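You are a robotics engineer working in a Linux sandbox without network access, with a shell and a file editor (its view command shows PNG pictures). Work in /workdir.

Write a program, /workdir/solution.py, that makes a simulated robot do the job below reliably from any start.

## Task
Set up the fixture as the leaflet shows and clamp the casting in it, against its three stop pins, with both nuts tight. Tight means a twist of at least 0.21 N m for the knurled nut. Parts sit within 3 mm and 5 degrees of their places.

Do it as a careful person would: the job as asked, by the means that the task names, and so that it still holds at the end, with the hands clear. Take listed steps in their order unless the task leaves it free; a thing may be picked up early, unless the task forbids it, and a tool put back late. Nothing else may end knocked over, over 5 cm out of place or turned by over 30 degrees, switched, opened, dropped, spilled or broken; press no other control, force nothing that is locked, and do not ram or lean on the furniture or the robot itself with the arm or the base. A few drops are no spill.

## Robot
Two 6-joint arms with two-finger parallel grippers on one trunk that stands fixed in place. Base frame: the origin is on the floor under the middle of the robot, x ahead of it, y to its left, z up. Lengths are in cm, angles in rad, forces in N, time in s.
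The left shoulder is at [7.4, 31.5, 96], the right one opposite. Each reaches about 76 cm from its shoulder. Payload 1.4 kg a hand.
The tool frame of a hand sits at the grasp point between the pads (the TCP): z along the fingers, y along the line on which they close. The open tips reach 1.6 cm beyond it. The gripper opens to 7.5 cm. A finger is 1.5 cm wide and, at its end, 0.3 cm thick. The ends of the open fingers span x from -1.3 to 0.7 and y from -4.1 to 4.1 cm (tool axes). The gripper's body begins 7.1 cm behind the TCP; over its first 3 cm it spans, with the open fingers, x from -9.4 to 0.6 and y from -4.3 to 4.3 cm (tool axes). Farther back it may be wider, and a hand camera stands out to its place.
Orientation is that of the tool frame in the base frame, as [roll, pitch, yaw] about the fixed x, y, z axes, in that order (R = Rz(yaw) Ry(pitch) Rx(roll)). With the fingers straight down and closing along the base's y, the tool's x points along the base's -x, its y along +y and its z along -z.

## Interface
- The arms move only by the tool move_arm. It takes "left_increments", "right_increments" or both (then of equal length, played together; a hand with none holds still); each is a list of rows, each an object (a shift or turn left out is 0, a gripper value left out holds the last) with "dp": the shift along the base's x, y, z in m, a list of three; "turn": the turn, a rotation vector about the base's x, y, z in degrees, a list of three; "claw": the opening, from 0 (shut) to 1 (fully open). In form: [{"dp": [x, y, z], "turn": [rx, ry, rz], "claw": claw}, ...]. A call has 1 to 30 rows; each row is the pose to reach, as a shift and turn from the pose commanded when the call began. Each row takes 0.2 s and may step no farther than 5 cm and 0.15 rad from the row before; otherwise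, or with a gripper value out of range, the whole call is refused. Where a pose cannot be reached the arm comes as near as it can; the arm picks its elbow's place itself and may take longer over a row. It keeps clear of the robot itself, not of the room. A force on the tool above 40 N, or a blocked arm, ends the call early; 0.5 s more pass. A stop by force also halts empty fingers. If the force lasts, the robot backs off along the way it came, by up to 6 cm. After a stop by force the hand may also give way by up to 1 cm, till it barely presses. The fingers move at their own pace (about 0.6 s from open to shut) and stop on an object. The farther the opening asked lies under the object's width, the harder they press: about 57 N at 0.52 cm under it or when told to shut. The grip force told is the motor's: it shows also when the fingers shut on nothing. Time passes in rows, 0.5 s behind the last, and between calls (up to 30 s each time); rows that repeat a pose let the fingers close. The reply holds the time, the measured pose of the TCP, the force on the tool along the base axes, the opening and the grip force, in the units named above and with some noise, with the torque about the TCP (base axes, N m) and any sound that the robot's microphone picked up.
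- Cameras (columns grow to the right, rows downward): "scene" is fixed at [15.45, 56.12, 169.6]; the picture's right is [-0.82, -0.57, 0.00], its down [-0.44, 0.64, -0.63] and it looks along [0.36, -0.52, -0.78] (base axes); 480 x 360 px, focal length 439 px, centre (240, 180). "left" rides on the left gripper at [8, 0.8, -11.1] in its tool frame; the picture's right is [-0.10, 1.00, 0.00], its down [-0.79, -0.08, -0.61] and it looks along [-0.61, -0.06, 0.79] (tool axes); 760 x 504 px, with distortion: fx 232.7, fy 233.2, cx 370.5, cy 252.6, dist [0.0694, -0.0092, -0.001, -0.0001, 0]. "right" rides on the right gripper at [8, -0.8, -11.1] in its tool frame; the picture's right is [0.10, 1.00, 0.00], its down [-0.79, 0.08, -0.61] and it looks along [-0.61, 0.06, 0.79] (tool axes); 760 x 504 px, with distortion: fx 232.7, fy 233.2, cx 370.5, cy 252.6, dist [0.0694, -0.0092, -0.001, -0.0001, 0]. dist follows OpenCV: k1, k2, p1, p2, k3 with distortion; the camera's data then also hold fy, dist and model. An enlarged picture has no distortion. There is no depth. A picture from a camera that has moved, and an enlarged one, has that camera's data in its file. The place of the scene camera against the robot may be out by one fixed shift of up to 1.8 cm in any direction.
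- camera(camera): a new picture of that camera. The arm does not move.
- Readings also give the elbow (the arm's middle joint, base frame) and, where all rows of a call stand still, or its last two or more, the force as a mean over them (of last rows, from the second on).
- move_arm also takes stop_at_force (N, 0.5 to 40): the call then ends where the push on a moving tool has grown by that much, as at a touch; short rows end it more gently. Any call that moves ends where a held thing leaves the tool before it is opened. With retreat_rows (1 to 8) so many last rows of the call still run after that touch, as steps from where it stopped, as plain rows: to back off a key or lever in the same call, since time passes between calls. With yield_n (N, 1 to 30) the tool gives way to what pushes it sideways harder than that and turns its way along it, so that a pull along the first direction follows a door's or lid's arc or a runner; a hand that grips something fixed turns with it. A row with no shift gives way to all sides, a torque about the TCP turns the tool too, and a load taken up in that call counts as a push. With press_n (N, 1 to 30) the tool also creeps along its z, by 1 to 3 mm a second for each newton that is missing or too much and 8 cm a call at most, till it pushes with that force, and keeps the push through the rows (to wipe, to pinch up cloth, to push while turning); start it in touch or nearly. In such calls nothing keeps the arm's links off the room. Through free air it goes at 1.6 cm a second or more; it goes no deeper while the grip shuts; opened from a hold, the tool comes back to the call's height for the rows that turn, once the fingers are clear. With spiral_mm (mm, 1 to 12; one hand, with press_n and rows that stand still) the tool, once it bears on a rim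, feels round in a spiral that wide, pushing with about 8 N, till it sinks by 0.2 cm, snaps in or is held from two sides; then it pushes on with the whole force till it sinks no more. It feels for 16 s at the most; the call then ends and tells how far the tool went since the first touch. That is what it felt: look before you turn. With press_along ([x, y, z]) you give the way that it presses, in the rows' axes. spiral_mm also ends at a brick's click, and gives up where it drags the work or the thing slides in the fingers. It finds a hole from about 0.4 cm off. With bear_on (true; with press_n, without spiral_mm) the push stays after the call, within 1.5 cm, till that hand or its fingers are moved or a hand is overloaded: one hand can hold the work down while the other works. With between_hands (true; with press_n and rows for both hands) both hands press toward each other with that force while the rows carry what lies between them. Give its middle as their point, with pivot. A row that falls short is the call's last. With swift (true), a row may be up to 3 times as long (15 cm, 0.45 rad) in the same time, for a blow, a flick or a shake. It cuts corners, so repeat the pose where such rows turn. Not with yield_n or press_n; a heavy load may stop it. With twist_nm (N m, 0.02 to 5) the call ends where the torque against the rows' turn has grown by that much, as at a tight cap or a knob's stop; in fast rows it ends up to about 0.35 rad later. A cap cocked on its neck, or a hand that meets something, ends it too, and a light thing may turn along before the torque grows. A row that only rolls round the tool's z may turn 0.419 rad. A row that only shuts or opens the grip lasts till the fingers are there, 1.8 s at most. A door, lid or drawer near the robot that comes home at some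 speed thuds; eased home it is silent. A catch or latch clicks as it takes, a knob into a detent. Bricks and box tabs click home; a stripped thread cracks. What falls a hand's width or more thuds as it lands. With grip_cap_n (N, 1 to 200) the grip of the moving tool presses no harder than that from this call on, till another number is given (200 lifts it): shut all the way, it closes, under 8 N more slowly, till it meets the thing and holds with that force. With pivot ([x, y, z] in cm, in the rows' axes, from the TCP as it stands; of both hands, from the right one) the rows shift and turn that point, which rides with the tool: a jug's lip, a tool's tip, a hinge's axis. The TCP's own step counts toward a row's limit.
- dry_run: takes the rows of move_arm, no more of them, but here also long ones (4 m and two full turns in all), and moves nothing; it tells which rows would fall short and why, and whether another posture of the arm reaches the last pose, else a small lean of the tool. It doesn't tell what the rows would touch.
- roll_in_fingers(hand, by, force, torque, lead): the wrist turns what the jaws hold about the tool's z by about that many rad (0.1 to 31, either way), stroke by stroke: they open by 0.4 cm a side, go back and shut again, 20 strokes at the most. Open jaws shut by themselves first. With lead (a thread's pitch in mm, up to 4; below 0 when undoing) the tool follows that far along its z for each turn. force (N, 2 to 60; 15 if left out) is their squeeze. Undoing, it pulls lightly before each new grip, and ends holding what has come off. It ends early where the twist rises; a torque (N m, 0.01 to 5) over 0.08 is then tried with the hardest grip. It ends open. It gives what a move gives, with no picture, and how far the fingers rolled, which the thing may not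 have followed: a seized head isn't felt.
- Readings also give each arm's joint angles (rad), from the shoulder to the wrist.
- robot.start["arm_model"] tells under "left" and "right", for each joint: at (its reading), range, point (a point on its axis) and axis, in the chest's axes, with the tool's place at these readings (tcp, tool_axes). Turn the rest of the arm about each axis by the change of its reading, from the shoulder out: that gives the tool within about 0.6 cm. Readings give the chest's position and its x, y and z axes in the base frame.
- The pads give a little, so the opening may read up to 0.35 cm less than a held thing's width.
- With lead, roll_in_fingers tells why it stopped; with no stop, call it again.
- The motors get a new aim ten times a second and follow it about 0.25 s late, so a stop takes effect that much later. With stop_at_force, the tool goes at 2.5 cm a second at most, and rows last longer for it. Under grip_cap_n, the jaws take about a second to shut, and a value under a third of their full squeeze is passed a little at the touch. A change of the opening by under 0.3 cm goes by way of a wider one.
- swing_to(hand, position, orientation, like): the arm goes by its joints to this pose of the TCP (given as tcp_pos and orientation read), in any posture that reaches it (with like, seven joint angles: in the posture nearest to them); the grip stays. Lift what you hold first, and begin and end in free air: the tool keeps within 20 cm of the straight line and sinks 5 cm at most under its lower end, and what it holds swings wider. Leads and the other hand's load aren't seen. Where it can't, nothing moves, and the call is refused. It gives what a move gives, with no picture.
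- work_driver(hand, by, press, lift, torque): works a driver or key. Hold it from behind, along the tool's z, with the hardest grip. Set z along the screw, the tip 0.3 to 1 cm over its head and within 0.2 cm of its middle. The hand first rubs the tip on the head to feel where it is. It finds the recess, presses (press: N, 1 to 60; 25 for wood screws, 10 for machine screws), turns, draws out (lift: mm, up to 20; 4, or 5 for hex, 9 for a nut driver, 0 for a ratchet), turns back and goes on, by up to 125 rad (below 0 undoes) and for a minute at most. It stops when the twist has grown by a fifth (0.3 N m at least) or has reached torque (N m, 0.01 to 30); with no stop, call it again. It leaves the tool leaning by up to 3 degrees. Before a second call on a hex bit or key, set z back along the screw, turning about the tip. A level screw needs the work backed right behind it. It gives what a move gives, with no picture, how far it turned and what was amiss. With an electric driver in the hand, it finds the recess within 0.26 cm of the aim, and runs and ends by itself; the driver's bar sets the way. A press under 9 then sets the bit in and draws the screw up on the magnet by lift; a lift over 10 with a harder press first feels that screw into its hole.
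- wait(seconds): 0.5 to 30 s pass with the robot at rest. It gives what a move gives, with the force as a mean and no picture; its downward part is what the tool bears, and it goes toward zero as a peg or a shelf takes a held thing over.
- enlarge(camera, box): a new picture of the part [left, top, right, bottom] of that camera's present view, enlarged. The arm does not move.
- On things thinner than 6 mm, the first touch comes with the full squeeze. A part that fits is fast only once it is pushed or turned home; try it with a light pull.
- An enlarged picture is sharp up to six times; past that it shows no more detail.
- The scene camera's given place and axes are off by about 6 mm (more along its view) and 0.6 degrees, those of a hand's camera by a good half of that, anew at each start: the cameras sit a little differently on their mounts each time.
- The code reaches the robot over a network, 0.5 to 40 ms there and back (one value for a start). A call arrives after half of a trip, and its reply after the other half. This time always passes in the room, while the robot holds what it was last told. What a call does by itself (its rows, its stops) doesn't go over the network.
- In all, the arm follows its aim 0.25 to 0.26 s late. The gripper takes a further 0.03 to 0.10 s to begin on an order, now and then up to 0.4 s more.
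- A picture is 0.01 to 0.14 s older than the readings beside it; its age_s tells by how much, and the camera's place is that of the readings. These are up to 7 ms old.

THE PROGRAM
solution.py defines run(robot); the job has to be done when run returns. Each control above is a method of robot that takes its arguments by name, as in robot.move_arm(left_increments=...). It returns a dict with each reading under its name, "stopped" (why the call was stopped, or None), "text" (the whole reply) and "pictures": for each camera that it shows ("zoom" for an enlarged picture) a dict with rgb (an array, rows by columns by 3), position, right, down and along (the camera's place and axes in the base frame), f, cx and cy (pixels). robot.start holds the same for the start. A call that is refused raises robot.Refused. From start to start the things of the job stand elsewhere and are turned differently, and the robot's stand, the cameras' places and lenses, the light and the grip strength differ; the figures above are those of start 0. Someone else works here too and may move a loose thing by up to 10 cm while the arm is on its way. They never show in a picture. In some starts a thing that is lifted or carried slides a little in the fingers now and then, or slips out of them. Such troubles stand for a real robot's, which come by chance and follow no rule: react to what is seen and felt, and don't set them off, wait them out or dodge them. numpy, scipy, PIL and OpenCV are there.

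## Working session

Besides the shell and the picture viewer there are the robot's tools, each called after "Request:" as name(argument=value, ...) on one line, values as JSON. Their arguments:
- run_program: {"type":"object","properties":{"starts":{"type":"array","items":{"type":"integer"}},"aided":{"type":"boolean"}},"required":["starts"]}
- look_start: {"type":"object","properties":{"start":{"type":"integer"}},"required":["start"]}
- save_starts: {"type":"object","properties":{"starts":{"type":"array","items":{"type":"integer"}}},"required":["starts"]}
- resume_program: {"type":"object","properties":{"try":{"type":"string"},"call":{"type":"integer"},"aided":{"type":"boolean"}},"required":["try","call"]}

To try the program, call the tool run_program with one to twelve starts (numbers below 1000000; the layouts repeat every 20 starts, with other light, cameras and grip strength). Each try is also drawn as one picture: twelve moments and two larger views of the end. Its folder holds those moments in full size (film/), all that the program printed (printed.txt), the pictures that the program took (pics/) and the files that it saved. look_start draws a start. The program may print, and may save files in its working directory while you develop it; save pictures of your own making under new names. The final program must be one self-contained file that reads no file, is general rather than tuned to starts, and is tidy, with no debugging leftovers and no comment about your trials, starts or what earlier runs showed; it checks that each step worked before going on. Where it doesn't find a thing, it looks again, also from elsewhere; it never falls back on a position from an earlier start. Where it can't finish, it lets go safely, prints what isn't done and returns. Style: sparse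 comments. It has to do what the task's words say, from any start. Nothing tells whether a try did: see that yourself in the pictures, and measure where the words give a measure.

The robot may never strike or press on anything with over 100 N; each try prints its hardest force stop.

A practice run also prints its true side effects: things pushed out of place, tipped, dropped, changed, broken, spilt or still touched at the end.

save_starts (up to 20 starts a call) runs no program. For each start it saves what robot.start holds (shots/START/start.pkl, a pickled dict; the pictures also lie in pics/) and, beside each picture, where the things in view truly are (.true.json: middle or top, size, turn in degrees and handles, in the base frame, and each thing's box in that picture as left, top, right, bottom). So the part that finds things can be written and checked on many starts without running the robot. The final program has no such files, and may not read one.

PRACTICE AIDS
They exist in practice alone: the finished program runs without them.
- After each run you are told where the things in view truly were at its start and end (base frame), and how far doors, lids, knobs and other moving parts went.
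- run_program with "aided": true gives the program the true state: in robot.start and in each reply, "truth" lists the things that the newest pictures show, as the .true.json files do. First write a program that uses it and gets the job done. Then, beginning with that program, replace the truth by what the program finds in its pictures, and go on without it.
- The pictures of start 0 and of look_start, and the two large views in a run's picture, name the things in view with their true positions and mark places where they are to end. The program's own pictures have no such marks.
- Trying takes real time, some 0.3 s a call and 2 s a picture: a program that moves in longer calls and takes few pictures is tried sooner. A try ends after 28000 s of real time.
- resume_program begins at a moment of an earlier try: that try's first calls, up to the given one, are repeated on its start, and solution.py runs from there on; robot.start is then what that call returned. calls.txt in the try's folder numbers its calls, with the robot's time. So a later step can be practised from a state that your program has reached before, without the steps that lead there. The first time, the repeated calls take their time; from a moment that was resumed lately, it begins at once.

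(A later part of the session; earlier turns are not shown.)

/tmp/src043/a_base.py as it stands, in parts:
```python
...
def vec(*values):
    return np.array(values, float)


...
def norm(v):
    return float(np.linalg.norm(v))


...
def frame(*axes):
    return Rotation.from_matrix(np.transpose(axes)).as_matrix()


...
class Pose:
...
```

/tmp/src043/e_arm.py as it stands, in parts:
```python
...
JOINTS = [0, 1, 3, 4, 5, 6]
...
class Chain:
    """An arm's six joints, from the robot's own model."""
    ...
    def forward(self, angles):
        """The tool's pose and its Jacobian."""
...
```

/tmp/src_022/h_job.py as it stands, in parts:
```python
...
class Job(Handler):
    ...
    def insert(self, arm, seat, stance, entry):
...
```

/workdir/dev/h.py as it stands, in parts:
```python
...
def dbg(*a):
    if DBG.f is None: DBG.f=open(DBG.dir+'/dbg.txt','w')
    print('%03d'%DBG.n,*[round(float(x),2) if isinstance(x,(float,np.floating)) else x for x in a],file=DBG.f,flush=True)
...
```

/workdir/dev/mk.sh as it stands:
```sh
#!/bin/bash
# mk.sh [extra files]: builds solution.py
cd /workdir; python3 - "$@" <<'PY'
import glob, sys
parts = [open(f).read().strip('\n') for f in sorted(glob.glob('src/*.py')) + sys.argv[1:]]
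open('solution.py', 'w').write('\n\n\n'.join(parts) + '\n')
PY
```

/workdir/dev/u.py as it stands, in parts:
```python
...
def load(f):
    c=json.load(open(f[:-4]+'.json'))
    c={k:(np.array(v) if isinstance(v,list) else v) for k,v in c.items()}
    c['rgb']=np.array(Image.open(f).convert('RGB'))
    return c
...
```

```bash
cd /workdir; grep -n "far knurled" -A600 runs/044_start110/dbg.txt | grep -E "travel|learn|STOPPED|STEP|nudge" | cut -c1-200 | head -110
```

```text
718:492 STEP far knurled nut 718.8 849.25
719-493    learn --+-++ 1.69 [-0.02  0.61 -0.05  0.65 -0.09  0.22] m [-0.15  0.18 -0.17  0.09 -0.13  0.05] w [ 0.16  0.74  0.51  0.29  0.23  0.21]
720-493   travel l [-0.19 -0.01 -0.25 -0.02  1.22  0.18] elb 2.02 fr [-0.15  0.18 -0.17  0.09 -0.13  0.05] [ 0.16  0.74  0.51  0.29  0.23  0.21]
722-497    learn +++-0+ 1.49 [ 0.08 -0.44  0.38 -0.57  0.11 -0.24] m [-0.12 -0.02 -0.12 -0.00 -0.13 -0.04] w [ 0.18  0.64  0.53  0.33  0.23  0.18]
723-497   travel l [ 0.07 -0.01  0.19  0.12 -0.66 -0.21] elb 2.34 fr [-0.12 -0.02 -0.12 -0.00 -0.13 -0.04] [ 0.18  0.64  0.53  0.33  0.23  0.18]
725-499    learn 0++-00 0.18 [-0.28 -0.20 -0.03  0.02 -0.21 -0.33] m [-0.12 -0.08 -0.12  0.00 -0.13 -0.04] w [ 0.18  0.61  0.53  0.33  0.23  0.18]
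727-501    learn 0+0-0- 0.05 [-0.07  0.03 -0.01 -0.12 -0.02 -0.06] m [-0.12 -0.07 -0.12 -0.01 -0.13 -0.06] w [ 0.18  0.61  0.53  0.33  0.23  0.19]
728-501   nudge [ 0.40 -0.04 -0.61] -> [ 0.10 -0.01 -0.02] [ 0.00  0.40  0.10]
731-504    learn +++-++ 1.75 [ 0.17 -0.00  0.38 -0.75 -0.07  0.07] m [-0.06 -0.07 -0.07 -0.12 -0.16 -0.03] w [ 0.21  0.61  0.55  0.38  0.22  0.21]
732-504   travel l [ 0.02 -0.23 -0.10 -0.25 -0.29 -0.15] elb 0.97 fr [-0.06 -0.07 -0.07 -0.12 -0.16 -0.03] [ 0.21  0.61  0.55  0.38  0.22  0.21]
738-508    learn 000-+0 0.01 [ 0.05 -0.15  0.42 -0.50  0.07  0.00] m [-0.06 -0.07 -0.07 -0.19 -0.14 -0.03] w [ 0.21  0.61  0.55  0.40  0.22  0.21]
739-508   nudge [ 0.18 -0.01  0.09] -> [ 0.04  0.01 -0.00] [-0.40 -0.70 -0.00]
745-512    learn -+-+-- 0.55 [-0.07  0.59 -0.50  0.78 -0.14 -0.05] m [-0.08  0.10 -0.17 -0.04 -0.19 -0.04] w [ 0.23  0.67  0.62  0.50  0.26  0.22]
748-514    learn ++-+++ 1.65 [ 0.17  0.05  0.23 -0.12  0.62  0.26] m [-0.02  0.12 -0.13 -0.06 -0.09  0.04] w [ 0.25  0.67  0.59  0.49  0.32  0.26]
750-516    learn ++-+++ 2.11 [ 0.06  0.39 -0.84  0.56  0.34  0.09] m [-0.00  0.31 -0.27  0.05  0.03  0.08] w [ 0.26  0.73  0.67  0.54  0.36  0.27]
752-518    learn ++-+++ 2.13 [ 0.00 -0.05 -0.05  0.12 -0.06 -0.09] m [-0.00  0.29 -0.28  0.07  0.01  0.04] w [ 0.26  0.72  0.67  0.55  0.35  0.26]
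754-520    learn ++-+++ 2.12 [-0.07 -0.24  0.56 -0.68  0.25 -0.09] m [-0.03  0.17 -0.19 -0.07  0.10 -0.01] w [ 0.25  0.69  0.63  0.49  0.38  0.24]
756-522    learn ++-+++ 2.12 [-0.03  0.57 -1.16  0.87 -0.16  0.08] m [-0.04  0.41 -0.37  0.10  0.04  0.03] w [ 0.25  0.76  0.70  0.55  0.36  0.26]
758-524    learn +-+-++ 0.98 [-0.07 -0.85  0.32  0.11 -0.29 -0.19] m [-0.06  0.18 -0.30  0.12 -0.06 -0.04] w [ 0.25  0.94  0.74  0.53  0.34  0.23]
761-526    learn ++-+++ 1.63 [ 0.15  0.37 -1.00  0.49  0.51  0.19] m [-0.01  0.34 -0.46  0.22  0.06  0.04] w [ 0.26  1.03  0.82  0.58  0.37  0.26]
763-528    learn ++-+++ 2.12 [ 0.06 -0.15  0.04 -0.27  0.22  0.02] m [ 0.01  0.26 -0.46  0.16  0.14  0.05] w [ 0.27  1.00  0.82  0.56  0.39  0.26]
765-530    learn ++-+++ 2.12 [-0.03 -0.46  0.64 -0.21  0.02  0.01] m [ 0.00  0.04 -0.35  0.12  0.15  0.05] w [ 0.26  0.93  0.78  0.54  0.40  0.26]
767-532    learn ++-+++ 2.11 [ 0.13 -0.07  0.45 -0.34  0.23  0.13] m [ 0.06  0.01 -0.27  0.05  0.24  0.12] w [ 0.28  0.92  0.75  0.52  0.42  0.28]
769-534    learn ++-+++ 2.12 [ 0.02 -0.44  1.00 -0.48 -0.18  0.02] m [ 0.06 -0.21 -0.09 -0.05  0.17  0.13] w [ 0.28  0.86  0.69  0.48  0.40  0.28]
771-536    learn +-+-++ 0.95 [-0.06  0.06 -0.15  0.33 -0.24 -0.07] m [ 0.04 -0.18 -0.13  0.04  0.09  0.10] w [ 0.28  0.84  0.66  0.42  0.38  0.27]
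774-538    learn ++-+++ 1.66 [-0.04 -0.05  0.63 -0.61  0.02 -0.08] m [ 0.03 -0.20 -0.03 -0.08  0.10  0.06] w [ 0.27  0.83  0.61  0.36  0.38  0.26]
776-540    learn ++-+++ 2.12 [ 0.01  0.43 -0.36  0.21  0.01  0.21] m [ 0.03 -0.00 -0.09 -0.04  0.10  0.16] w [ 0.27  0.90  0.64  0.38  0.38  0.29]
778-542    learn ++-+++ 2.13 [-0.06  0.19 -0.36  0.31 -0.09 -0.31] m [ 0.01  0.09 -0.15  0.03  0.06  0.06] w [ 0.27  0.93  0.66  0.40  0.37  0.26]
780-544    learn ++-+++ 2.12 [-0.00 -0.11  0.02  0.02  0.06 -0.02] m [ 0.01  0.04 -0.15  0.03  0.09  0.05] w [ 0.27  0.91  0.66  0.40  0.38  0.26]
782-546    learn ++-+++ 2.13 [ 0.01 -0.13  0.31 -0.36  0.02 -0.08] m [ 0.01 -0.03 -0.09 -0.05  0.10  0.01] w [ 0.27  0.90  0.64  0.38  0.38  0.25]
784-548    learn +-+-++ 0.97 [ 0.06 -0.10 -0.32  0.35 -0.05  0.23] m [ 0.03 -0.07 -0.17  0.05  0.08  0.10] w [ 0.27  0.93  0.59  0.31  0.37  0.27]
787-550    learn ++-+++ 1.64 [ 0.04  0.09 -0.18  0.30  0.33  0.16] m [ 0.05 -0.03 -0.20  0.11  0.19  0.16] w [ 0.28  0.95  0.60  0.34  0.41  0.29]
789-552    learn ++-+++ 2.12 [-0.06 -0.06  0.08 -0.12 -0.04 -0.01] m [ 0.02 -0.06 -0.19  0.09  0.18  0.16] w [ 0.27  0.94  0.60  0.33  0.40  0.29]
791-554    learn ++-+++ 2.12 [-0.01 -0.11  0.33 -0.35 -0.04 -0.18] m [ 0.02 -0.12 -0.13  0.02  0.16  0.07] w [ 0.27  0.93  0.58  0.30  0.40  0.27]
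793-556    learn ++00++ 2.12 [-0.01 -0.13 -0.41  0.38  0.08  0.11] m [ 0.01 -0.18 -0.13  0.02  0.19  0.12] w [ 0.27  0.91  0.58  0.30  0.41  0.28]
795-558    learn ++-+++ 2.12 [ 0.04  0.32 -0.44  0.50 -0.02  0.16] m [ 0.03 -0.02 -0.22  0.14  0.18  0.20] w [ 0.27  0.95  0.61  0.34  0.41  0.30]
797-560    learn +-+-++ 0.98 [ 0.04 -0.03 -0.12  0.09 -0.17 -0.27] m [ 0.04 -0.03 -0.25  0.17  0.13  0.11] w [ 0.27  0.96  0.59  0.32  0.39  0.28]
800-562    learn ++-+++ 0.94 [-0.09 -0.20  0.04  0.05 -0.23  0.13] m [ 0.01 -0.11 -0.24  0.18  0.06  0.16] w [ 0.27  0.92  0.58  0.33  0.37  0.29]
803-565    learn ++-+++ 0.93 [-0.02 -0.17  0.18  0.03 -0.10  0.13] m [ 0.01 -0.17 -0.22  0.18  0.03  0.21] w [ 0.27  0.89  0.57  0.33  0.36  0.31]
806-568    learn ++-+++ 0.93 [-0.12 -0.23  0.40 -0.19  0.01  0.08] m [-0.03 -0.25 -0.16  0.15  0.03  0.24] w [ 0.26  0.86  0.55  0.32  0.36  0.32]
809-571    learn ++-+++ 0.93 [ 0.05  0.50 -0.70  0.63 -0.01 -0.15] m [-0.01 -0.07 -0.25  0.25  0.03  0.18] w [ 0.26  0.92  0.59  0.36  0.36  0.30]
812-574    learn ++-+++ 0.93 [-0.10 -0.39  0.39 -0.14 -0.22  0.07] m [-0.04 -0.22 -0.20  0.23 -0.04  0.21] w [ 0.25  0.87  0.56  0.35  0.34  0.31]
815-577    learn ++-+++ 0.89 [-0.04  0.07  0.02 -0.19  0.08 -0.04] m [-0.05 -0.20 -0.20  0.20 -0.02  0.20] w [ 0.25  0.88  0.56  0.34  0.35  0.30]
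817-579 STOPPED stopped in row 10 (left hand): the torque grew by the amount asked; the commanded pose is now the measured one
819-580    learn ++-+++ 0.30 [ 0.13 -0.12  0.00  0.18  0.28  0.25] m [-0.02 -0.23 -0.20  0.22  0.05  0.26] w [ 0.26  0.87  0.56  0.35  0.37  0.32]
821-582 STOPPED stopped in row 3 (left hand): the torque grew by the amount asked; the commanded pose is now the measured one
823-583    learn -+-+-- 0.91 [-0.10  0.28 -0.43  0.40 -0.51 -0.60] m [-0.07 -0.13 -0.25  0.28 -0.10  0.16] w [ 0.30  0.90  0.58  0.37  0.51  0.42]
827-586    learn 0--+00 0.11 [-0.09  0.13 -0.35  0.17 -0.30 -0.28] m [-0.07 -0.08 -0.29  0.30 -0.10  0.16] w [ 0.30  0.85  0.59  0.38  0.51  0.42]
829-586 STEP near knurled nut 1021.1 1243.25
831-589    learn --++++ 1.75 [-0.17  0.86 -0.23 -0.11 -0.33 -0.69] m [-0.13  0.12 -0.34  0.29 -0.21  0.07] w [ 0.34  0.75  0.56  0.37  0.45  0.37]
832-589   travel l [ 0.21 -0.00 -0.16  0.07  0.51 -0.59] elb 2.03 fr [-0.13  0.12 -0.34  0.29 -0.21  0.07] [ 0.34  0.75  0.56  0.37  0.45  0.37]
834-593    learn 0++-00 1.27 [-0.00 -0.35  0.34 -0.06 -0.07  0.01] m [-0.13 -0.03 -0.28  0.27 -0.21  0.07] w [ 0.34  0.67  0.60  0.38  0.45  0.37]
835-593   travel l [-0.09 -0.00  0.10  0.34 -0.08  0.05] elb 1.65 fr [-0.13 -0.03 -0.28  0.27 -0.21  0.07] [ 0.34  0.67  0.60  0.38  0.45  0.37]
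837-595    learn 0++-+0 0.12 [-0.05  0.01  0.12 -0.40  0.03 -0.08] m [-0.13 -0.02 -0.26  0.19 -0.20  0.07] w [ 0.34  0.67  0.61  0.44  0.46  0.37]
839-597    learn 0+0--+ 0.03 [-0.03  0.17  0.08  0.03  0.30 -0.11] m [-0.13  0.01 -0.26  0.20 -0.09  0.03] w [ 0.34  0.69  0.61  0.44  0.37  0.36]
840-597   nudge [ 0.11 -0.19 -0.68] -> [-0.13  0.09 -0.15] [ 0.80  0.00 -0.20]
841-598    learn 0+00+- 0.01 [ 0.02 -0.24 -0.01 -0.17 -0.12 -0.08] m [-0.13 -0.03 -0.26  0.20 -0.12 -0.00] w [ 0.34  0.67  0.61  0.44  0.36  0.38]
842-598   nudge [-0.13  0.09 -0.15] -> [ 0.13 -0.04  0.16] [ 0.40 -0.60 -0.20]
843-599    learn 0-00-- 0.01 [ 0.01 -0.14 -0.00 -0.12  0.40  0.28] m [-0.13 -0.07 -0.26  0.20 -0.04  0.05] w [ 0.34  0.70  0.61  0.44  0.30  0.34]
844-599   nudge [ 0.13 -0.04  0.16] -> [ 0.14  0.09  0.08] [ 0.90 -0.60  0.20]
845-600    learn 000-++ 0.01 [ 0.04 -0.83  0.01  0.09  0.11 -0.16] m [-0.13 -0.07 -0.26  0.21 -0.03  0.01] w [ 0.34  0.70  0.61  0.43  0.31  0.32]
846-600   nudge [ 0.14  0.09  0.08] -> [-0.01  0.01  0.08] [ 0.70 -0.30 -0.30]
849-603    learn +-+-++ 1.15 [-0.05  0.70  0.18 -0.15 -0.06 -0.16] m [-0.15  0.10 -0.24  0.19 -0.04 -0.04] w [ 0.33  0.62  0.62  0.44  0.30  0.29]
850-603   travel l [-0.08  0.10 -0.63  0.37  0.62 -0.12] elb 0.88 fr [-0.15  0.10 -0.24  0.19 -0.04 -0.04] [ 0.33  0.62  0.62  0.44  0.30  0.29]
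856-607    learn 000--0 0.02 [ 0.03 -0.05  0.07  0.01  0.19 -0.01] m [-0.15  0.10 -0.24  0.19  0.00 -0.04] w [ 0.33  0.62  0.62  0.44  0.27  0.29]
857-607   nudge [-0.11 -0.30 -0.06] -> [-0.01  0.04 -0.05] [ 0.80 -0.60 -0.10]
879-620    learn +00+-- 0.35 [-0.00 -0.67 -0.16 -0.51 -0.25 -0.13] m [-0.15  0.10 -0.24  0.11 -0.05 -0.08] w [ 0.33  0.62  0.62  0.38  0.30  0.32]
882-622    learn -+-+++ 1.54 [ 0.27 -0.13  0.51 -0.23  0.21  0.41] m [-0.06  0.04 -0.15  0.07  0.01  0.00] w [ 0.27  0.59  0.58  0.36  0.33  0.35]
884-624    learn -+-+++ 2.41 [ 0.10 -0.22  0.50 -0.06  0.09  0.01] m [-0.02 -0.07 -0.07  0.06  0.05  0.01] w [ 0.26  0.55  0.53  0.36  0.35  0.35]
886-626    learn -+-+++ 2.41 [ 0.03  0.17  0.26 -0.21 -0.21 -0.11] m [-0.01  0.02 -0.02  0.02 -0.04 -0.04] w [ 0.25  0.58  0.51  0.34  0.32  0.34]
888-628    learn -+-+++ 2.41 [-0.11  0.02 -0.02 -0.02  0.05  0.01] m [-0.06  0.03 -0.03  0.02 -0.02 -0.04] w [ 0.27  0.58  0.51  0.34  0.32  0.34]
890-630    learn -+-+++ 2.42 [ 0.08 -0.26  0.60 -0.29 -0.08 -0.11] m [-0.02 -0.10  0.08 -0.05 -0.05 -0.09] w [ 0.26  0.54  0.47  0.32  0.31  0.33]
892-632    learn --+-++ 0.86 [-0.05 -0.21 -0.57  0.17  0.14  0.02] m [-0.04 -0.20 -0.05 -0.00 -0.00 -0.08] w [ 0.26  0.62  0.39  0.29  0.33  0.33]
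895-634    learn -+-+++ 1.56 [-0.03  0.27  0.05  0.42 -0.04 -0.03] m [-0.05 -0.09 -0.04  0.08 -0.01 -0.09] w [ 0.26  0.68  0.39  0.33  0.33  0.32]
897-636    learn -+-+++ 2.41 [-0.07  0.08 -0.07  0.16  0.10  0.14] m [-0.08 -0.05 -0.05  0.11  0.02 -0.02] w [ 0.27  0.70  0.39  0.34  0.34  0.34]
899-638    learn -+-+++ 2.42 [-0.01  0.17 -0.40  0.28 -0.27 -0.03] m [-0.08  0.03 -0.12  0.17 -0.09 -0.04] w [ 0.27  0.72  0.42  0.36  0.30  0.34]
901-640    learn -0-+++ 2.41 [ 0.09  0.58  0.04 -0.10  0.25  0.14] m [-0.05  0.03 -0.11  0.15  0.02  0.03] w [ 0.26  0.72  0.42  0.36  0.33  0.36]
903-642    learn -000++ 2.41 [-0.03  0.63 -0.36  0.33 -0.03  0.08] m [-0.06  0.03 -0.11  0.15  0.00  0.07] w [ 0.27  0.72  0.42  0.36  0.33  0.37]
905-644    learn --+-++ 0.87 [ 0.01 -0.01 -0.26  0.08 -0.08 -0.13] m [-0.05  0.02 -0.18  0.18 -0.02  0.02] w [ 0.27  0.73  0.38  0.34  0.32  0.36]
908-646    learn -+-+++ 1.56 [-0.00 -0.33  0.65 -0.77  0.02 -0.02] m [-0.05 -0.13 -0.06  0.00 -0.02  0.01] w [ 0.27  0.62  0.32  0.25  0.33  0.35]
910-648    learn -+-0++ 2.40 [ 0.07  0.35 -0.42  0.37  0.04  0.10] m [-0.03  0.03 -0.14  0.00 -0.00  0.06] w [ 0.26  0.69  0.35  0.25  0.33  0.37]
912-650    learn -+-+++ 2.42 [-0.03  0.27 -0.71  0.47 -0.20 -0.20] m [-0.04  0.17 -0.27  0.12 -0.08 -0.03] w [ 0.26  0.73  0.41  0.30  0.31  0.34]
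914-652    learn -00+++ 2.41 [-0.03  0.58 -0.36  0.34  0.15  0.10] m [-0.05  0.17 -0.27  0.21 -0.02  0.01] w [ 0.26  0.73  0.41  0.33  0.32  0.35]
916-654    learn -+-+++ 2.41 [-0.09 -0.16  0.11  0.27 -0.08 -0.02] m [-0.09  0.07 -0.25  0.27 -0.05  0.00] w [ 0.27  0.70  0.40  0.36  0.31  0.35]
918-656    learn -0+-++ 0.88 [ 0.09 -0.84 -0.14 -0.05  0.25 -0.11] m [-0.06  0.07 -0.28  0.26  0.03 -0.04] w [ 0.27  0.70  0.37  0.37  0.34  0.34]
921-658    learn -000++ 0.76 [-0.06 -0.25 -0.07  0.37 -0.08  0.17] m [-0.07  0.07 -0.28  0.26  0.00  0.02] w [ 0.27  0.70  0.37  0.37  0.33  0.36]
924-661    learn -+-+++ 0.76 [ 0.12 -0.06 -0.08 -0.13  0.28 -0.23] m [-0.04  0.04 -0.30  0.23  0.08 -0.05] w [ 0.26  0.69  0.38  0.35  0.35  0.33]
927-664    learn -00+++ 0.74 [-0.18 -0.37  0.16 -0.50 -0.36  0.06] m [-0.09  0.04 -0.30  0.14 -0.01 -0.03] w [ 0.28  0.69  0.38  0.31  0.33  0.34]
929-666 STOPPED stopped in row 24 (left hand): the torque grew by the amount asked; the commanded pose is now the measured one
931-667    learn -+-+++ 0.59 [ 0.07 -0.12  0.09 -0.10  0.30 -0.35] m [-0.07 -0.01 -0.28  0.13  0.07 -0.10] w [ 0.27  0.68  0.37  0.30  0.35  0.32]
933-669 STOPPED stopped in row 4 (left hand): the torque grew by the amount asked; the commanded pose is now the measured one
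935-670    learn +00+-- 0.75 [-0.14 -0.42  0.22 -0.31  0.05 -0.71] m [-0.14 -0.01 -0.28  0.08  0.10 -0.20] w [ 0.21  0.68  0.37  0.28  0.33  0.41]
939-673    learn 0--+00 0.14 [-0.06 -0.55  0.32 -0.40 -0.20 -0.35] m [-0.14 -0.24 -0.23  0.03  0.10 -0.20] w [ 0.21  0.87  0.35  0.26  0.33  0.41]
944-677    learn --+-++ 1.96 [-0.27  0.71  0.54 -0.24 -0.43 -0.09] m [-0.22 -0.03 -0.11 -0.03 -0.01 -0.24] w [ 0.25  0.77  0.43  0.30  0.27  0.40]
945-677   travel l [ 0.00 -0.01 -0.51 -0.21  1.04  0.01] elb 2.02 fr [-0.22 -0.03 -0.11 -0.03 -0.01 -0.24] [ 0.25  0.77  0.43  0.30  0.27  0.40]
```

```bash
cd /workdir; python3 - <<'E'
import pickle
st,log=pickle.load(open('runs/044_start110/log.pkl','rb'))
for i in range(582,590):
    n,k,r=log[i]
    if 'left_tcp_pos' in r: print(i+1,n,r['t'],r['left_tcp_pos'],r['left_orientation'],r['left_joint angles'])
    if n=='swing_to': print(k)
E
cat > solution.py <<'E'
def run(robot):
    def show(tag, r):
        print(tag, r['t'], r['left_tcp_pos'], r['left_orientation'], r['left_joint angles'], r['left_wrist_force'], r.get('stopped'))
    print(robot.start['text'][:900])
    show('start', robot.start)
    show('zero', robot.move_arm(left_increments=[{}] * 3))
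    for d in ([-.02, 0, .02], [.02, 0, -.02], [-.02, 0, -.02], [.02, 0, .02]):
        show(d, robot.move_arm(left_increments=[{'dp': [x * s for x in d]} for s in (.3, .6, 1, 1)]))
E
```

```text
583 move_arm 1018.1 [58.59, 4.39, 82.76] [-3.121, 0.754, 2.351] [0.393, 0.895, 0.0, 1.279, 0.26, 1.281, -0.298]
585 move_arm 1019.5 [58.61, 4.4, 82.72] [-3.119, 0.754, 2.351] [0.393, 0.897, 0.0, 1.278, 0.26, 1.281, -0.298]
586 move_arm 1021.1 [58.54, 4.49, 85.66] [-3.119, 0.752, 2.356] [0.393, 0.852, 0.0, 1.237, 0.346, 1.285, -0.295]
587 move_arm 1022.8 [58.58, 4.69, 92.63] [-3.117, 0.749, 2.359] [0.389, 0.801, 0.0, 1.045, 0.593, 1.285, -0.297]
588 swing_to 1023.6 [58.53, 4.65, 92.57] [-3.116, 0.745, 2.36] [0.389, 0.801, 0.0, 1.045, 0.595, 1.285, -0.297]
{'hand': 'left', 'position': [np.float64(58.602635070588214), np.float64(4.7188968500211885), np.float64(92.83231950060446)], 'like': [np.float64(0.38823842204231934), np.float64(0.7994925247190992), np.float64(0.0), np.float64(1.0404793956770353), np.float64(0.5988358734216387), np.float64(1.2830519597364798), np.float64(-0.294195247113501)], 'orientation': [np.float64(-3.114636943038901), np.float64(0.7495286334879094), np.float64(2.363642722664901)]}
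589 move_arm 1029.1 [26.75, 27.11, 101.74] [-3.131, 0.419, 3.016] [0.131, -0.447, 0.0, 2.032, 1.138, 1.562, 0.005]
```

Request:
resume_program(try="043_start110", call=682)

```text
start 110: the program ran to its end; ended at 1247 s after 5 calls; force stops 0; side effects: none; picture: runs/045_start110/film.png
truly, at the start (base frame, cm): rest pad middle [53.3, 31.7, 76.0], turned -90.0 degrees; rest pad middle [53.3, 22.7, 76.0], turned -90.0 degrees; rest pad middle [58.7, 27.2, 76.0], turned -90.0 degrees; stop pin middle [58.7, 31.7, 77.3], turned -90.0 degrees; stop pin middle [58.8, 18.3, 77.3], turned -90.0 degrees; stop pin middle [53.3, 18.3, 77.3], turned -90.0 degrees; heel post middle [53.3, 27.2, 77.1], turned -90.0 degrees; heel post middle [58.7, 22.8, 77.1], turned -90.0 degrees; master casting middle [50.6, -24.4, 76.3], turned -100.0 degrees; strap clamp middle [55.4, -36.5, 76.2], turned -89.0 degrees; thick washer middle [53.4, 39.5, 76.1], turned -90.0 degrees; strap clamp middle [56.4, -44.1, 76.2], turned -90.0 degrees; thick washer middle [58.6, 39.5, 76.1], turned -90.0 degrees; knurled nut middle [44.5, 29.7, 74.9], turned -67.0 degrees; knurled nut middle [42.2, 23.3, 74.9], turned -109.0 degrees
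truly, at the end (base frame, cm): rest pad middle [53.6, -6.7, 77.4], turned -128.0 degrees; rest pad middle [57.1, 3.1, 76.8], turned -83.0 degrees; rest pad middle [48.1, 3.5, 76.0], turned -102.0 degrees; stop pin middle [50.0, -9.3, 77.3], turned -133.0 degrees; stop pin middle [57.8, 7.2, 77.3], turned -80.0 degrees; stop pin middle [57.8, -5.5, 77.3], turned -124.0 degrees; heel post middle [61.8, 3.5, 77.1], turned -97.0 degrees; heel post middle [42.2, 3.5, 77.1], turned -101.0 degrees; master casting middle [51.1, 1.0, 80.1], turned -84.0 degrees; strap clamp middle [59.0, 3.5, 79.5], turned -92.0 degrees; thick washer middle [58.9, 3.5, 80.4], turned -135.0 degrees; strap clamp middle [55.8, -49.9, 74.6], turned -72.0 degrees; thick washer middle [43.7, 2.7, 77.1], turned -36.0 degrees; knurled nut middle [44.5, 29.7, 74.9], turned -67.0 degrees; knurled nut middle [58.9, 3.5, 81.7], turned -161.0 degrees; leaflet middle [81.7, 2.4, 87.3], turned -94.0 degrees
t: 1240.4
left_tcp_pos: [58.51, 4.7, 91.29]
left_orientation: [-3.099, 0.761, 2.353]
left_wrist_force: [-1.4, 0.6, -0.8]
left_torque: [0.0, -0.05, -0.08]
left_gripper_width: 4.64
left_finger_force: 0.0
left_joint angles: [0.382, 0.801, 0.0, 1.105, 0.531, 1.255, -0.307]
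left_elbow: [25.48, 22.23, 114.5]
right_tcp_pos: [27.47, -28.11, 101.37]
right_orientation: [-3.084, 0.438, -2.971]
right_wrist_force: [-1.0, -1.1, -0.1]
right_torque: [-0.02, -0.03, 0.01]
right_gripper_width: 7.5
right_finger_force: 0.1
right_joint angles: [0.124, -0.445, 0.0, 2.051, 1.098, 1.607, -0.042]
right_elbow: [-3.18, -31.24, 119.83]
chest position: [0.01, 0.01, 95.98]
chest axes: [[1.0, 0.0, 0.0], [0.0, 1.0, 0.0], [0.0, 0.0, 1.0]]
start 1240.4 [58.51, 4.7, 91.29] [-3.099, 0.761, 2.353] [0.382, 0.801, 0.0, 1.105, 0.531, 1.255, -0.307] [-1.4, 0.6, -0.8] None
zero 1241.6 [57.9, 4.95, 90.26] [-3.084, 0.733, 2.37] [0.382, 0.799, 0.0, 1.134, 0.531, 1.258, -0.3] [-2.3, 1.8, -1.8] None
[-0.02, 0, 0.02] 1242.9 [56.72, 4.58, 93.41] [-3.103, 0.766, 2.356] [0.398, 0.705, 0.0, 1.19, 0.529, 1.269, -0.288] [4.8, -2.6, 0.6] None
[0.02, 0, -0.02] 1244.2 [57.9, 4.43, 92.01] [-3.1, 0.759, 2.362] [0.393, 0.771, 0.0, 1.127, 0.534, 1.269, -0.291] [-6.4, 2.2, -1.3] None
[-0.02, 0, -0.02] 1245.6 [56.37, 4.73, 89.21] [-3.093, 0.749, 2.361] [0.398, 0.735, 0.0, 1.3, 0.41, 1.269, -0.29] [4.9, -2.3, 1.6] None
[0.02, 0, 0.02] 1246.9 [58.09, 4.36, 92.2] [-3.105, 0.768, 2.358] [0.393, 0.771, 0.0, 1.126, 0.527, 1.269, -0.291] [-3.5, 1.4, -1.2] None
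```

```bash
cd /workdir; grep swing runs/043_start110/calls.txt; cat > dev/x20.py <<'E'
def run(robot):
    np.set_printoptions(precision=2, suppress=True, linewidth=200, floatmode='fixed', sign=' ')
    import pickle, types
    st = pickle.load(open('/workdir/runs/044_start110/log.pkl', 'rb'))[0]
    ch = Chain(st['arm_model']['left'], Pose(st['chest position'], frame(*st['chest axes'])))
    q = lambda r: np.array(r['left_joint angles'])[JOINTS]
    q0 = q(robot.start)
    for i in range(8):
        r = robot.wait(seconds=0.5 + 0.07 * i); print('wait', r['t'], np.degrees(q(r) - q0), r['left_tcp_pos'])
    rng = np.random.default_rng(0)
    for i in range(40):
        aim = vec(0.388, 0.80, 1.045, 0.595, 1.27, -0.3) + rng.normal(size=6) * 0.008
        pose = ch.forward(aim)[0]
        r = robot.swing_to(hand='left', position=list(pose.p), like=list(np.insert(aim, 2, 0)), orientation=list(Rotation.from_matrix(pose.R).as_euler('xyz')))
        r2 = robot.move_arm(left_increments=[{'dp': [-.02 * s, .01 * s, -.02 * s]} for s in (.3, .6, 1, 1, .8, .6, .4, .2, 0, 0)])
        print(i, 'swing', np.degrees(q(r) - aim), 'dither', np.degrees(q(r2) - aim), np.array(r2['left_tcp_pos']) - pose.p)
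E
dev/mk.sh dev/x20.py
```

```text
1 0.8 s swing_to
3 4.5 s swing_to
405 652.7 s swing_to
682 1237.5 s swing_to
```

Request:
resume_program(try="043_start110", call=682)

```text
start 110: the program ran to its end; ended at 1383 s after 88 calls; force stops 0; side effects: none; picture: runs/046_start110/film.png
truly, at the start (base frame, cm): rest pad middle [53.3, 31.7, 76.0], turned -90.0 degrees; rest pad middle [53.3, 22.7, 76.0], turned -90.0 degrees; rest pad middle [58.7, 27.2, 76.0], turned -90.0 degrees; stop pin middle [58.7, 31.7, 77.3], turned -90.0 degrees; stop pin middle [58.8, 18.3, 77.3], turned -90.0 degrees; stop pin middle [53.3, 18.3, 77.3], turned -90.0 degrees; heel post middle [53.3, 27.2, 77.1], turned -90.0 degrees; heel post middle [58.7, 22.8, 77.1], turned -90.0 degrees; master casting middle [50.6, -24.4, 76.3], turned -100.0 degrees; strap clamp middle [55.4, -36.5, 76.2], turned -89.0 degrees; thick washer middle [53.4, 39.5, 76.1], turned -90.0 degrees; strap clamp middle [56.4, -44.1, 76.2], turned -90.0 degrees; thick washer middle [58.6, 39.5, 76.1], turned -90.0 degrees; knurled nut middle [44.5, 29.7, 74.9], turned -67.0 degrees; knurled nut middle [42.2, 23.3, 74.9], turned -109.0 degrees
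truly, at the end (base frame, cm): rest pad middle [53.6, -6.7, 77.4], turned -128.0 degrees; rest pad middle [57.1, 3.1, 76.8], turned -83.0 degrees; rest pad middle [48.1, 3.5, 76.0], turned -102.0 degrees; stop pin middle [50.0, -9.3, 77.3], turned -133.0 degrees; stop pin middle [57.8, 7.2, 77.3], turned -80.0 degrees; stop pin middle [57.8, -5.5, 77.3], turned -124.0 degrees; heel post middle [61.8, 3.5, 77.1], turned -97.0 degrees; heel post middle [42.2, 3.5, 77.1], turned -101.0 degrees; master casting middle [51.1, 1.0, 80.1], turned -84.0 degrees; strap clamp middle [59.0, 3.5, 79.5], turned -92.0 degrees; thick washer middle [58.9, 3.5, 80.4], turned -135.0 degrees; strap clamp middle [55.8, -49.9, 74.6], turned -72.0 degrees; thick washer middle [43.7, 2.7, 77.1], turned -36.0 degrees; knurled nut middle [44.5, 29.7, 74.9], turned -67.0 degrees; knurled nut middle [58.9, 3.5, 81.7], turned -161.0 degrees; leaflet middle [81.7, 2.4, 87.3], turned -94.0 degrees
79  0.15  0.00] [-0.07  0.22  0.21]
18 swing [ 0.40 -0.52  0.38 -0.16 -0.02  0.19] dither [ 0.00 -1.04  1.18 -0.74 -0.02  0.02] [-0.17  0.01  0.42]
19 swing [-0.26 -0.57  0.49 -0.85 -0.04 -0.13] dither [-0.15 -0.91  1.35 -1.02 -0.04 -0.13] [-0.01  0.16  0.25]
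20 swing [-0.19 -1.02  1.11 -0.26  0.18  0.24] dither [-0.19 -0.90  1.17 -0.72  0.18  0.24] [-0.03  0.22  0.31]
21 swing [ 0.42 -0.35  0.20 -0.04  0.42 -0.24] dither [ 0.14 -0.46  0.49 -0.33  0.13 -0.24] [-0.03 -0.05  0.28]
22 swing [-0.28 -0.95  0.24 -0.65 -0.18 -0.24] dither [-0.22 -1.06  1.32 -0.76 -0.18 -0.24] [-0.06  0.23  0.40]
23 swing [ 0.28 -0.62  0.36  0.03 -0.11  0.11] dither [ 0.05 -1.02  1.28 -0.88 -0.11 -0.00] [-0.13  0.01  0.32]
24 swing [-0.26 -0.18  0.47  0.05  0.31 -0.21] dither [-0.20 -0.58  0.18  0.16  0.31 -0.21] [ 0.04  0.31  0.42]
25 swing [ 0.02 -0.78 -0.07 -0.05 -0.05  0.39] dither [ 0.02 -0.95  1.02 -0.57 -0.05  0.17] [-0.09  0.07  0.44]
26 swing [-0.25 -0.30 -0.26  0.53 -0.29 -0.38] dither [-0.20 -0.58  0.49 -0.22 -0.29 -0.38] [-0.02  0.15  0.32]
27 swing [ 0.01 -0.52 -0.49 -0.78 -0.10  0.17] dither [ 0.13 -0.81  0.89 -0.49 -0.10  0.17] [-0.21 -0.12  0.39]
28 swing [-0.41 -1.05  1.12 -0.54 -0.19 -0.17] dither [-0.18 -0.88  0.94 -0.54 -0.19 -0.17] [-0.04  0.20  0.42]
29 swing [ 0.06 -0.27  1.02 -0.59  0.43  0.11] dither [ 0.06 -0.85  1.08 -0.76  0.43  0.11] [-0.06  0.09  0.27]
30 swing [ 0.27 -0.27 -0.17  0.09 -0.14 -0.24] dither [ 0.15 -1.36  1.84 -1.00 -0.14 -0.24] [-0.32 -0.07  0.37]
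31 swing [ 0.28 -0.75  0.98 -0.70  0.43  0.20] dither [ 0.16 -1.27  1.56 -0.99  0.43  0.08] [-0.18  0.03  0.41]
32 swing [-0.33 -0.49  0.87 -0.52  0.13 -0.25] dither [-0.21 -0.89  1.16 -0.64  0.13 -0.25] [-0.02  0.27  0.28]
33 swing [ 0.16 -0.50  0.13  0.40  0.16 -0.33] dither [ 0.10 -0.73  0.53 -0.23  0.16 -0.33] [-0.07  0.04  0.38]
34 swing [-0.31 -0.24  0.04  0.08 -0.24 -0.46] dither [-0.31 -0.93  1.24 -0.78 -0.24 -0.46] [-0.01  0.23  0.36]
35 swing [-0.12 -0.77  0.70 -0.78 -0.08  0.03] dither [-0.12 -0.72  0.70 -0.38 -0.08  0.03] [-0.06  0.04  0.40]
36 swing [-0.05  0.43  0.40 -0.49 -0.14  0.29] dither [-0.05 -0.89  1.20 -0.78 -0.14  0.24] [-0.12  0.07  0.26]
37 swing [ 0.07 -0.77  0.57  0.01 -0.34 -0.22] dither [-0.16 -0.77  0.97 -0.51 -0.34 -0.22] [-0.14  0.07  0.28]
38 swing [-0.13  0.00  0.66  0.10 -0.21 -0.21] dither [-0.01 -0.80  0.95 -0.70 -0.21 -0.16] [-0.09  0.01  0.35]
39 swing [ 0.12 -0.72  0.81 -0.65  0.34  0.41] dither [ 0.06 -0.78  0.52 -0.36  0.16  0.29] [-0.07 -0.02  0.52]
```

```bash
cd /workdir; head -28 runs/046_start110/printed.txt; sed -n 395,412p runs/043_start110/calls.txt; grep STEP runs/044_start110/dbg.txt
```

```text
wait 1241.5 [ 0.00 -0.11  1.66  0.00  0.17  0.40] [57.9, 4.95, 90.26]
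wait 1242.6 [ 0.00 -0.11  1.66  0.00  0.17  0.40] [57.9, 4.94, 90.29]
wait 1243.7 [ 0.00 -0.11  1.60  0.00  0.17  0.40] [57.91, 4.93, 90.31]
wait 1245.0 [ 0.00 -0.11  1.60  0.00  0.17  0.40] [57.9, 4.91, 90.36]
wait 1246.3 [ 0.11 -0.11  1.60  0.00  0.17  0.40] [57.91, 4.89, 90.39]
wait 1247.7 [ 0.11 -0.11  1.49  0.00  0.17  0.40] [57.92, 4.88, 90.41]
wait 1249.2 [ 0.11 -0.17  1.49  0.00  0.17  0.40] [57.93, 4.87, 90.43]
wait 1250.7 [ 0.11 -0.17  1.49  0.00  0.17  0.40] [57.94, 4.86, 90.46]
0 swing [-0.29 -0.05  1.02 -0.74 -0.44 -0.17] dither [-0.29 -0.46  0.22 -0.16 -0.44 -0.17] [ 0.06  0.12  0.40]
1 swing [-0.25 -0.78  0.55  0.18 -0.06 -0.02] dither [-0.25 -0.66  1.07 -0.80 -0.06 -0.02] [-0.00  0.18  0.16]
2 swing [ 0.32 -0.13  0.51 -0.35 -0.09  0.14] dither [ 0.03 -0.76  0.97 -0.64 -0.09  0.03] [-0.10  0.01  0.32]
3 swing [-0.25 -0.82  0.29 -0.63  0.25  0.01] dither [-0.25 -1.22  1.49 -0.80  0.02 -0.16] [-0.09  0.34  0.36]
4 swing [-0.36 -0.27  0.28  0.42 -0.08  0.01] dither [-0.36 -0.56  0.74 -0.49 -0.08  0.01] [ 0.00  0.34  0.18]
5 swing [ 0.23 -0.42  0.42 -0.36 -0.27 -0.05] dither [ 0.00 -0.94  1.22 -0.53 -0.27 -0.05] [-0.25 -0.03  0.33]
6 swing [-0.04 -0.80  0.67 -0.68  0.12 -0.29] dither [-0.04 -0.86  1.07 -0.68  0.12 -0.29] [-0.09  0.06  0.34]
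7 swing [-0.33 -0.59  0.39  0.26 -0.32 -0.50] dither [-0.33 -0.87  1.02 -0.43 -0.32 -0.50] [-0.09  0.27  0.36]
8 swing [-0.25 -1.12  1.04 -0.13  0.23  0.10] dither [-0.14 -0.55  0.75 -0.53  0.23  0.10] [ 0.06  0.25  0.20]
9 swing [ 0.36 -0.24  0.15 -0.32  0.26  0.07] dither [ 0.13 -1.10  1.52 -0.83  0.20  0.02] [-0.23 -0.02  0.32]
10 swing [-0.14 -0.32  0.35 -0.06 -0.44 -0.17] dither [-0.03 -0.61  0.41 -0.17 -0.32 -0.17] [-0.10 -0.03  0.32]
11 swing [-0.38 -0.72  0.74  0.44 -0.20 -0.31] dither [-0.27 -0.72  0.86 -0.71 -0.08 -0.20] [ 0.09  0.21  0.36]
12 swing [-0.00  0.17  0.31 -0.31  0.13 -0.31] dither [-0.12 -1.03  1.00 -0.48  0.13 -0.26] [-0.09  0.17  0.46]
13 swing [ 0.15 -0.63  0.43 -0.28  0.00  0.39] dither [ 0.03 -1.03  1.63 -1.03  0.00  0.39] [-0.22  0.02  0.18]
14 swing [ 0.36 -0.23  0.36 -0.77  0.17 -0.49] dither [ 0.07 -1.03  1.45 -0.99  0.17 -0.37] [-0.10  0.02  0.27]
15 swing [-0.10 -0.78  0.54  0.17 -0.06 -0.07] dither [-0.10 -0.95  1.12 -0.75 -0.06 -0.07] [-0.05  0.13  0.40]
16 swing [-0.19  0.21  0.21  0.13 -0.17 -0.05] dither [-0.19 -0.76  0.96 -0.73 -0.17 -0.05] [ 0.03  0.17  0.33]
17 swing [-0.04 -0.54 -0.06 -0.39  0.15  0.12] dither [-0.15 -0.83  1.20 -0.79  0.15  0.00] [-0.07  0.22  0.21]
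18 swing [ 0.40 -0.52  0.38 -0.16 -0.02  0.19] dither [ 0.00 -1.04  1.18 -0.74 -0.02  0.02] [-0.17  0.01  0.42]
19 swing [-0.26 -0.57  0.49 -0.85 -0.04 -0.13] dither [-0.15 -0.91  1.35 -1.02 -0.04 -0.13] [-0.01  0.16  0.25]
395 640.4 s enlarge
396 642.5 s move_arm
397 642.6 s enlarge
398 643.7 s move_arm
399 644.9 s move_arm
400 646.4 s move_arm
401 647.6 s move_arm
402 648.8 s move_arm
403 650.4 s move_arm
404 651.9 s move_arm
405 652.7 s swing_to
406 658.9 s move_arm
407 659.0 s enlarge
408 660.0 s enlarge
409 661.2 s enlarge
410 661.3 s enlarge
411 661.4 s enlarge
412 667.7 s move_arm
000 STEP finding the parts on the right 0.0 0.04
011 STEP finding the parts on the left 15.0 19.37
022 STEP rest pad 1 36.2 42.09
048 STEP rest pad 2 66.2 80.65
080 STEP rest pad 3 109.4 131.33
110 STEP stop pin 1 151.1 175.55
136 STEP stop pin 2 187.7 218.71
166 STEP stop pin 3 228.4 265.73
193 STEP heel post 1 267.5 314.42
224 STEP heel post 2 310.2 365.1
252 STEP casting 349.9 413.55
281 STEP far strap 387.5 463.69
381 STEP near strap 556.3 646.66
431 STEP far washer 633.9 730.67
456 STEP near washer 668.8 783.14
492 STEP far knurled nut 718.8 849.25
586 STEP near knurled nut 1021.1 1243.25
```

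```bash
cd /workdir; python3 - <<'E'
import glob,re,numpy as np
np.set_printoptions(precision=2,suppress=True,linewidth=200)
R=[];S=[]
for f in sorted(glob.glob('runs/03[0-9]*/dbg.txt')+glob.glob('runs/04*/dbg.txt')):
    step='';L=[l for l in open(f) if 'learn' not in l]
    for i,l in enumerate(L[:-1]):
        if 'STEP' in l: step=' '.join(l.split()[2:5])
        m=re.search(r'nudge \[([^\]]*)\] -> \[([^\]]*)\]',l)
        if m and 'nudge' not in L[i+1]:
            v=np.array(m[2].split(),float);R.append(np.linalg.norm(v))
            if R[-1]>0.4: print(f[5:17],step,l.strip()[:90],'|',L[i+1].strip()[:60],'|',L[i+2].strip()[:40])
print(len(R),np.percentile(R,[50,90,99]))
E
sed -n 1,60p src/h_strays.py
```

```text
030_start2/d far strap 477.1 345   nudge [ 0.18 -0.09  0.36] -> [ 0.18 -0.09  0.35] [-0.20 -0.50  0.30] | 346  reg l True 0.82 213 [ 0.01 -0.00  0.00 -0.01 -0.02 -0.0 | 346  held True 0.86* [-0.00 -0.00  0.00 
030_start3/d far strap 517.0 361   nudge [ 0.24 -0.04  0.42] -> [ 0.21 -0.15  0.41] [ 0.80 -0.70  0.50] | 362  reg l True 0.66 167 [-0.03  0.03 -0.06  0.04  0.12 -0.0 | 362  held True 0.82* [ 0.00  0.00 -0.00 
030_start3/d far strap 517.0 376   nudge [ 0.15 -0.11  0.19] -> [ 0.14 -0.11  0.41] [ 2.20  0.50  0.50] | 377  reg l True 0.67 169 [ 0.04 -0.01  0.05  0.02 -0.12 -0.1 | 377  held True 0.82* [-0.01 -0.00  0.01 
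032_start4/d stop pin 1 512   nudge [ 0.04 -0.03  0.41] -> [ 0.03 -0.03  0.42] [-0.00 -0.10  0.10] | 513  reg l True 1.00/209 [-0.00  0.02 -0.02  0.04  0.02  0.0 | 513  held True 0.77* [ 0.00 -0.00 -0.00 
032_start4/d stop pin 1 515   nudge [ 0.05 -0.04  0.41] -> [ 0.05 -0.04  0.42] [-0.00 -0.30 -0.00] | 516  reg l True 1.00/207 [ 0.01  0.02 -0.00  0.04 -0.04 -0.0 | 516  held True 0.77* [ 0.00 -0.00 -0.00 
032_start6/d stop pin 3 526   nudge [-0.00 -0.23 -1.86] -> [ 0.01 -0.19 -1.86] [-1.60 -0.10 -0.60] | 527   go [ 0.04 -0.15 -1.83 -1.56 -0.14 -0.59] F [-9.00  0.0 | 528   grip 0 0.0 35.9 [ 0.18  0.91  0.08
032_start6/d stop pin 3 539   nudge [ 0.04  0.03 -1.83] -> [ 0.02  0.03 -1.81] [-0.20 -0.60 -0.00] | 540   go [ 0.07  0.01 -1.84 -0.17 -0.53  0.11] F [ 4.20 -1.5 | 541   grip 0 0.0 36.1 [ 0.12  0.97 -0.02
032_start6/d stop pin 3 555   nudge [-0.17  0.31 -0.36] -> [-0.17  0.31 -0.33] [ 2.50  3.70 -1.30] | 556   go [-0.03  0.39 -0.13  1.84  3.66 -0.84] F [ 0.40 -1.4 | 557   grip 0 5.3 53.2 [-0.25  0.19 -0.25
033_start8/d stop pin 3 241   nudge [ 0.16 -0.09  0.38] -> [ 0.17 -0.11  0.37] [-0.30 -0.20  0.10] | 242  reg l True 0.93/257 [ 0.01 -0.03  0.02 -0.08 -0.02 -0.0 | 242  held True 0.85* [-0.00  0.00  0.00 
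034_start10/ stop pin 2 171   nudge [ 0.16 -0.09  0.34] -> [ 0.29 -0.03  0.30] [ 0.20 -0.60  0.60] | 172  reg l True 0.86/428 [ 0.02  0.02  0.01 -0.02 -0.02  0.0 | 172  held True 0.85* [ 0.02  0.00 -0.03 
034_start11/ casting 419.4 641.92 316   nudge [ 0.62 -0.02  0.38] -> [ 0.57 -0.04  0.43] [-0.30 -2.00 -0.20] | 317   go [ 0.08  0.02  0.03 -0.40 -0.44  0.03] F [-0.90 -0.6 | 319   grip 5.61 5.63 0.0 [ 0.11  0.04  0
035_start113 near knurled nut 614   nudge [ 0.16 -0.03  0.42] -> [ 0.14 -0.18  0.37] [-0.50 -0.40 -0.00] | 615  reg l True 0.70/443 [-0.01 -0.00  0.00 -0.02  0.03 -0.0 | 615  held True 0.67* [ 0.00  0.00 -0.00 
040_start0/d finding the parts 189   nudge [ 0.04 -0.04 -0.56] -> [ 0.04 -0.04 -0.52] [ 0.30  0.10 -0.10] | 190   go [ 0.01 -0.06 -0.53 -0.17 -0.10  0.27] F [-0.30 -0.3 | 191   grip 0 2.14 56.8 [-0.04 -0.06 -0.0
040_start2/d finding the parts 055   nudge [-0.29 -0.10 -1.37] -> [-0.29 -0.10 -1.36] [ 0.10  0.60 -0.30] | 056   go [-0.26 -0.12 -1.35  0.03  0.55 -0.04] F [-6.90  1.0 | 057   grip 0 0.0 42.3 [ 0.70 -0.29 -0.34
040_start2/d finding the parts 067   nudge [-0.07  0.01 -0.75] -> [-0.12  0.01 -0.75] [-0.10  0.30  0.10] | 068   grip 0 2.14 54.5 [ 0.12 -0.13  0.00 -0.40 -0.16 -0.14] | 069   go [ 0.46  0.03  1.07  0.03 -1.42 
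042_start2/d finding the parts 279   nudge [-0.58  0.20 -1.07] -> [-0.60  0.18 -1.06] [ 0.20  0.90  0.10] | 280   go [-0.60  0.17 -1.44  0.26  1.06  0.13] F [-0.90 -1.0 | 282   grip 3.74 3.75 0.4 [ 0.04 -0.19  0
042_start3/d finding the parts 052   nudge [-0.21  0.04 -0.76] -> [-0.22  0.04 -0.74] [ 0.10  0.20 -0.10] | 053   go [-0.17 -0.00 -0.74 -0.01  0.14  0.22] F [ 1.90 -1.2 | 054   grip 0 2.12 51.2 [-0.11  0.05  0.0
042_start3/d finding the parts 100   nudge [-0.40 -0.03  0.09] -> [-0.31  0.01  0.27] [ 4.80 -7.40 -3.00] | 101   go [-0.35  0.12 -0.29  5.29 -7.12 -2.65] F [ 2.70  0.2 | 101 DROP side -5.26 -6 90 -76 [ -5.33 -1
042_start3/d finding the parts 168   nudge [-0.32  0.01  0.30] -> [-0.29 -0.07  0.29] [ 4.50 -7.40 -3.80] | 169   go [-0.17  0.15 -0.30  5.53 -7.19 -2.96] F [ 1.60 -1.0 | 169 DROP side -5.31 -6 90 -76 [ -5.54 -1
042_start3/d finding the parts 216   nudge [-0.37  0.05 -0.28] -> [-0.59  0.05 -0.07] [ 4.50 -6.80 -3.20] | 217   go [-0.54  0.17 -0.57  5.57 -6.36 -2.71] F [ 0.40 -0.8 | 217 DROP side -5.29 -6 90 -76 [ -5.14 -1
042_start3/d finding the parts 258   nudge [-0.38 -0.15 -0.34] -> [-0.54 -0.16 -0.17] [ 4.30 -6.70 -3.60] | 259   go [-0.53 -0.06 -0.63  5.44 -6.38 -2.86] F [ 1.40 -1.8 | 259 DROP side -5.28 -6 90 -76 [ -5.16 -1
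042_start3/d finding the parts 296   nudge [-0.31 -0.03 -0.34] -> [-0.54 -0.13  0.01] [ 4.60 -7.00 -2.40] | 297   go [-0.31 -0.10 -0.44  5.61 -6.72 -3.09] F [ 1.50  1.2 | 297 DROP side -5.26 -6 90 -76 [ -5.40 -1
044_start111 rest pad 1 049   nudge [ 0.09 -0.04  0.40] -> [ 0.09 -0.05  0.39] [-0.20 -0.40  0.40] | 050  reg l True 0.89/237 [ 0.01  0.01  0.01  0.02 -0.03  0.0 | 050  held True 0.80* [-0.00  0.00  0.00 
678 [0.1  0.21 0.62]
# ---------------------------------------------------------------- parts that have gone astray

AREAS = [(-6, 26), (12, 26), (-3, 0), (2, 45)]
STAGE = vec(-9.0, -6.0, 0)  # a free spot of the plate that both hands reach
SHELVES = [(-8, 26, BENCH), (-8, 22, BENCH), (-8, 30, BENCH), (-8, 34, BENCH), (-8, 18, BENCH), (-8, 38, BENCH),
           (-10.5, 24, BENCH), (-10.5, 36, BENCH), (-7, 8.5, 0)]
TILTS = range(55, -36, -15)
ELBOW_ROOM = 54.0


class Grasp:
    """A way to take a thing: the tool's pose and opening, the hold, and how the thing will sit in the hand."""

    def __init__(self, merit, room, tool, opening, hold, in_hand):
        self.merit, self.room = merit, room
        self.tool, self.opening, self.hold, self.in_hand = tool, opening, hold, in_hand


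class Finder(Handler):
    """Finds parts that were dropped or moved."""

    def __init__(self, robot):
        super().__init__(robot)
        self.misses, self.memory = [], None

    def missed(self, point, axes=None):
        """How often taking something near a point has failed, with about these axes of the tool if they are given."""
        return sum(norm(spot - point) < 2.5 and (axes is None or norm(rotvec(tried @ axes.T)) < 0.4)
                   for spot, tried in self.misses)

    def ground(self, points, kind):
        """The height at which a part of a kind comes to lie at points."""
        heights = np.full(points.shape[:-1], BENCH)
        for body in self.blocks + self.bodies():
            slab, (x, y, _) = body.solids[0], np.moveaxis(body.pose.inverse()(points), -1, 0)
            if isinstance(slab, Prism) and body.pose.lean < 10:
                over = slab.region.distance(x, y) < 0
                heights[over] = np.maximum(heights[over], body.pose.p[2] + slab.high)
            elif body in self.studs and kind is NUT:
                heights[np.hypot(x, y) < 1.2] = THREAD_START
        return heights

    def floors(self, kind, spot, half):
        """A spot at each height at which a part may lie round it."""
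        heights = self.ground(spot + grid(*[np.arange(-half, half, 0.5)] * 2), kind)
        return [vec(*spot[:2], height) for height in np.unique(heights.round(1))]

    def strain(self, thing):
        """How unlikely a pose is, for sinking into what lies under it or floating above it."""
        if thing.kind.name in HOLES and thing.pose.lean < 10 and abs(thing.pose.p[2]) < 0.5:
            return 0.0 if np.linalg.norm(self.holes - thing.pose.p, axis=1).min() < 0.8 else 0.25
        skin = thing.pose(thing.kind.skin)
        gap = min(body.distance(skin).min() for body in self.blocks + self.placed + self.studs + [BENCH_TOP])
        return max(0.6 * (-gap - 0.35), 0.12 * (gap - 0.4), 0)

    def weighed(self, found):
        return [(merit - self.strain(thing) - 0.05 * self.missed(thing.middle), thing) for merit, thing in found]

    def sightings(self, arm, view, kind, spot, half, step, tips, apart):
        """What looks like a part of a kind round a spot, on any of the faces that it may lie on."""
```

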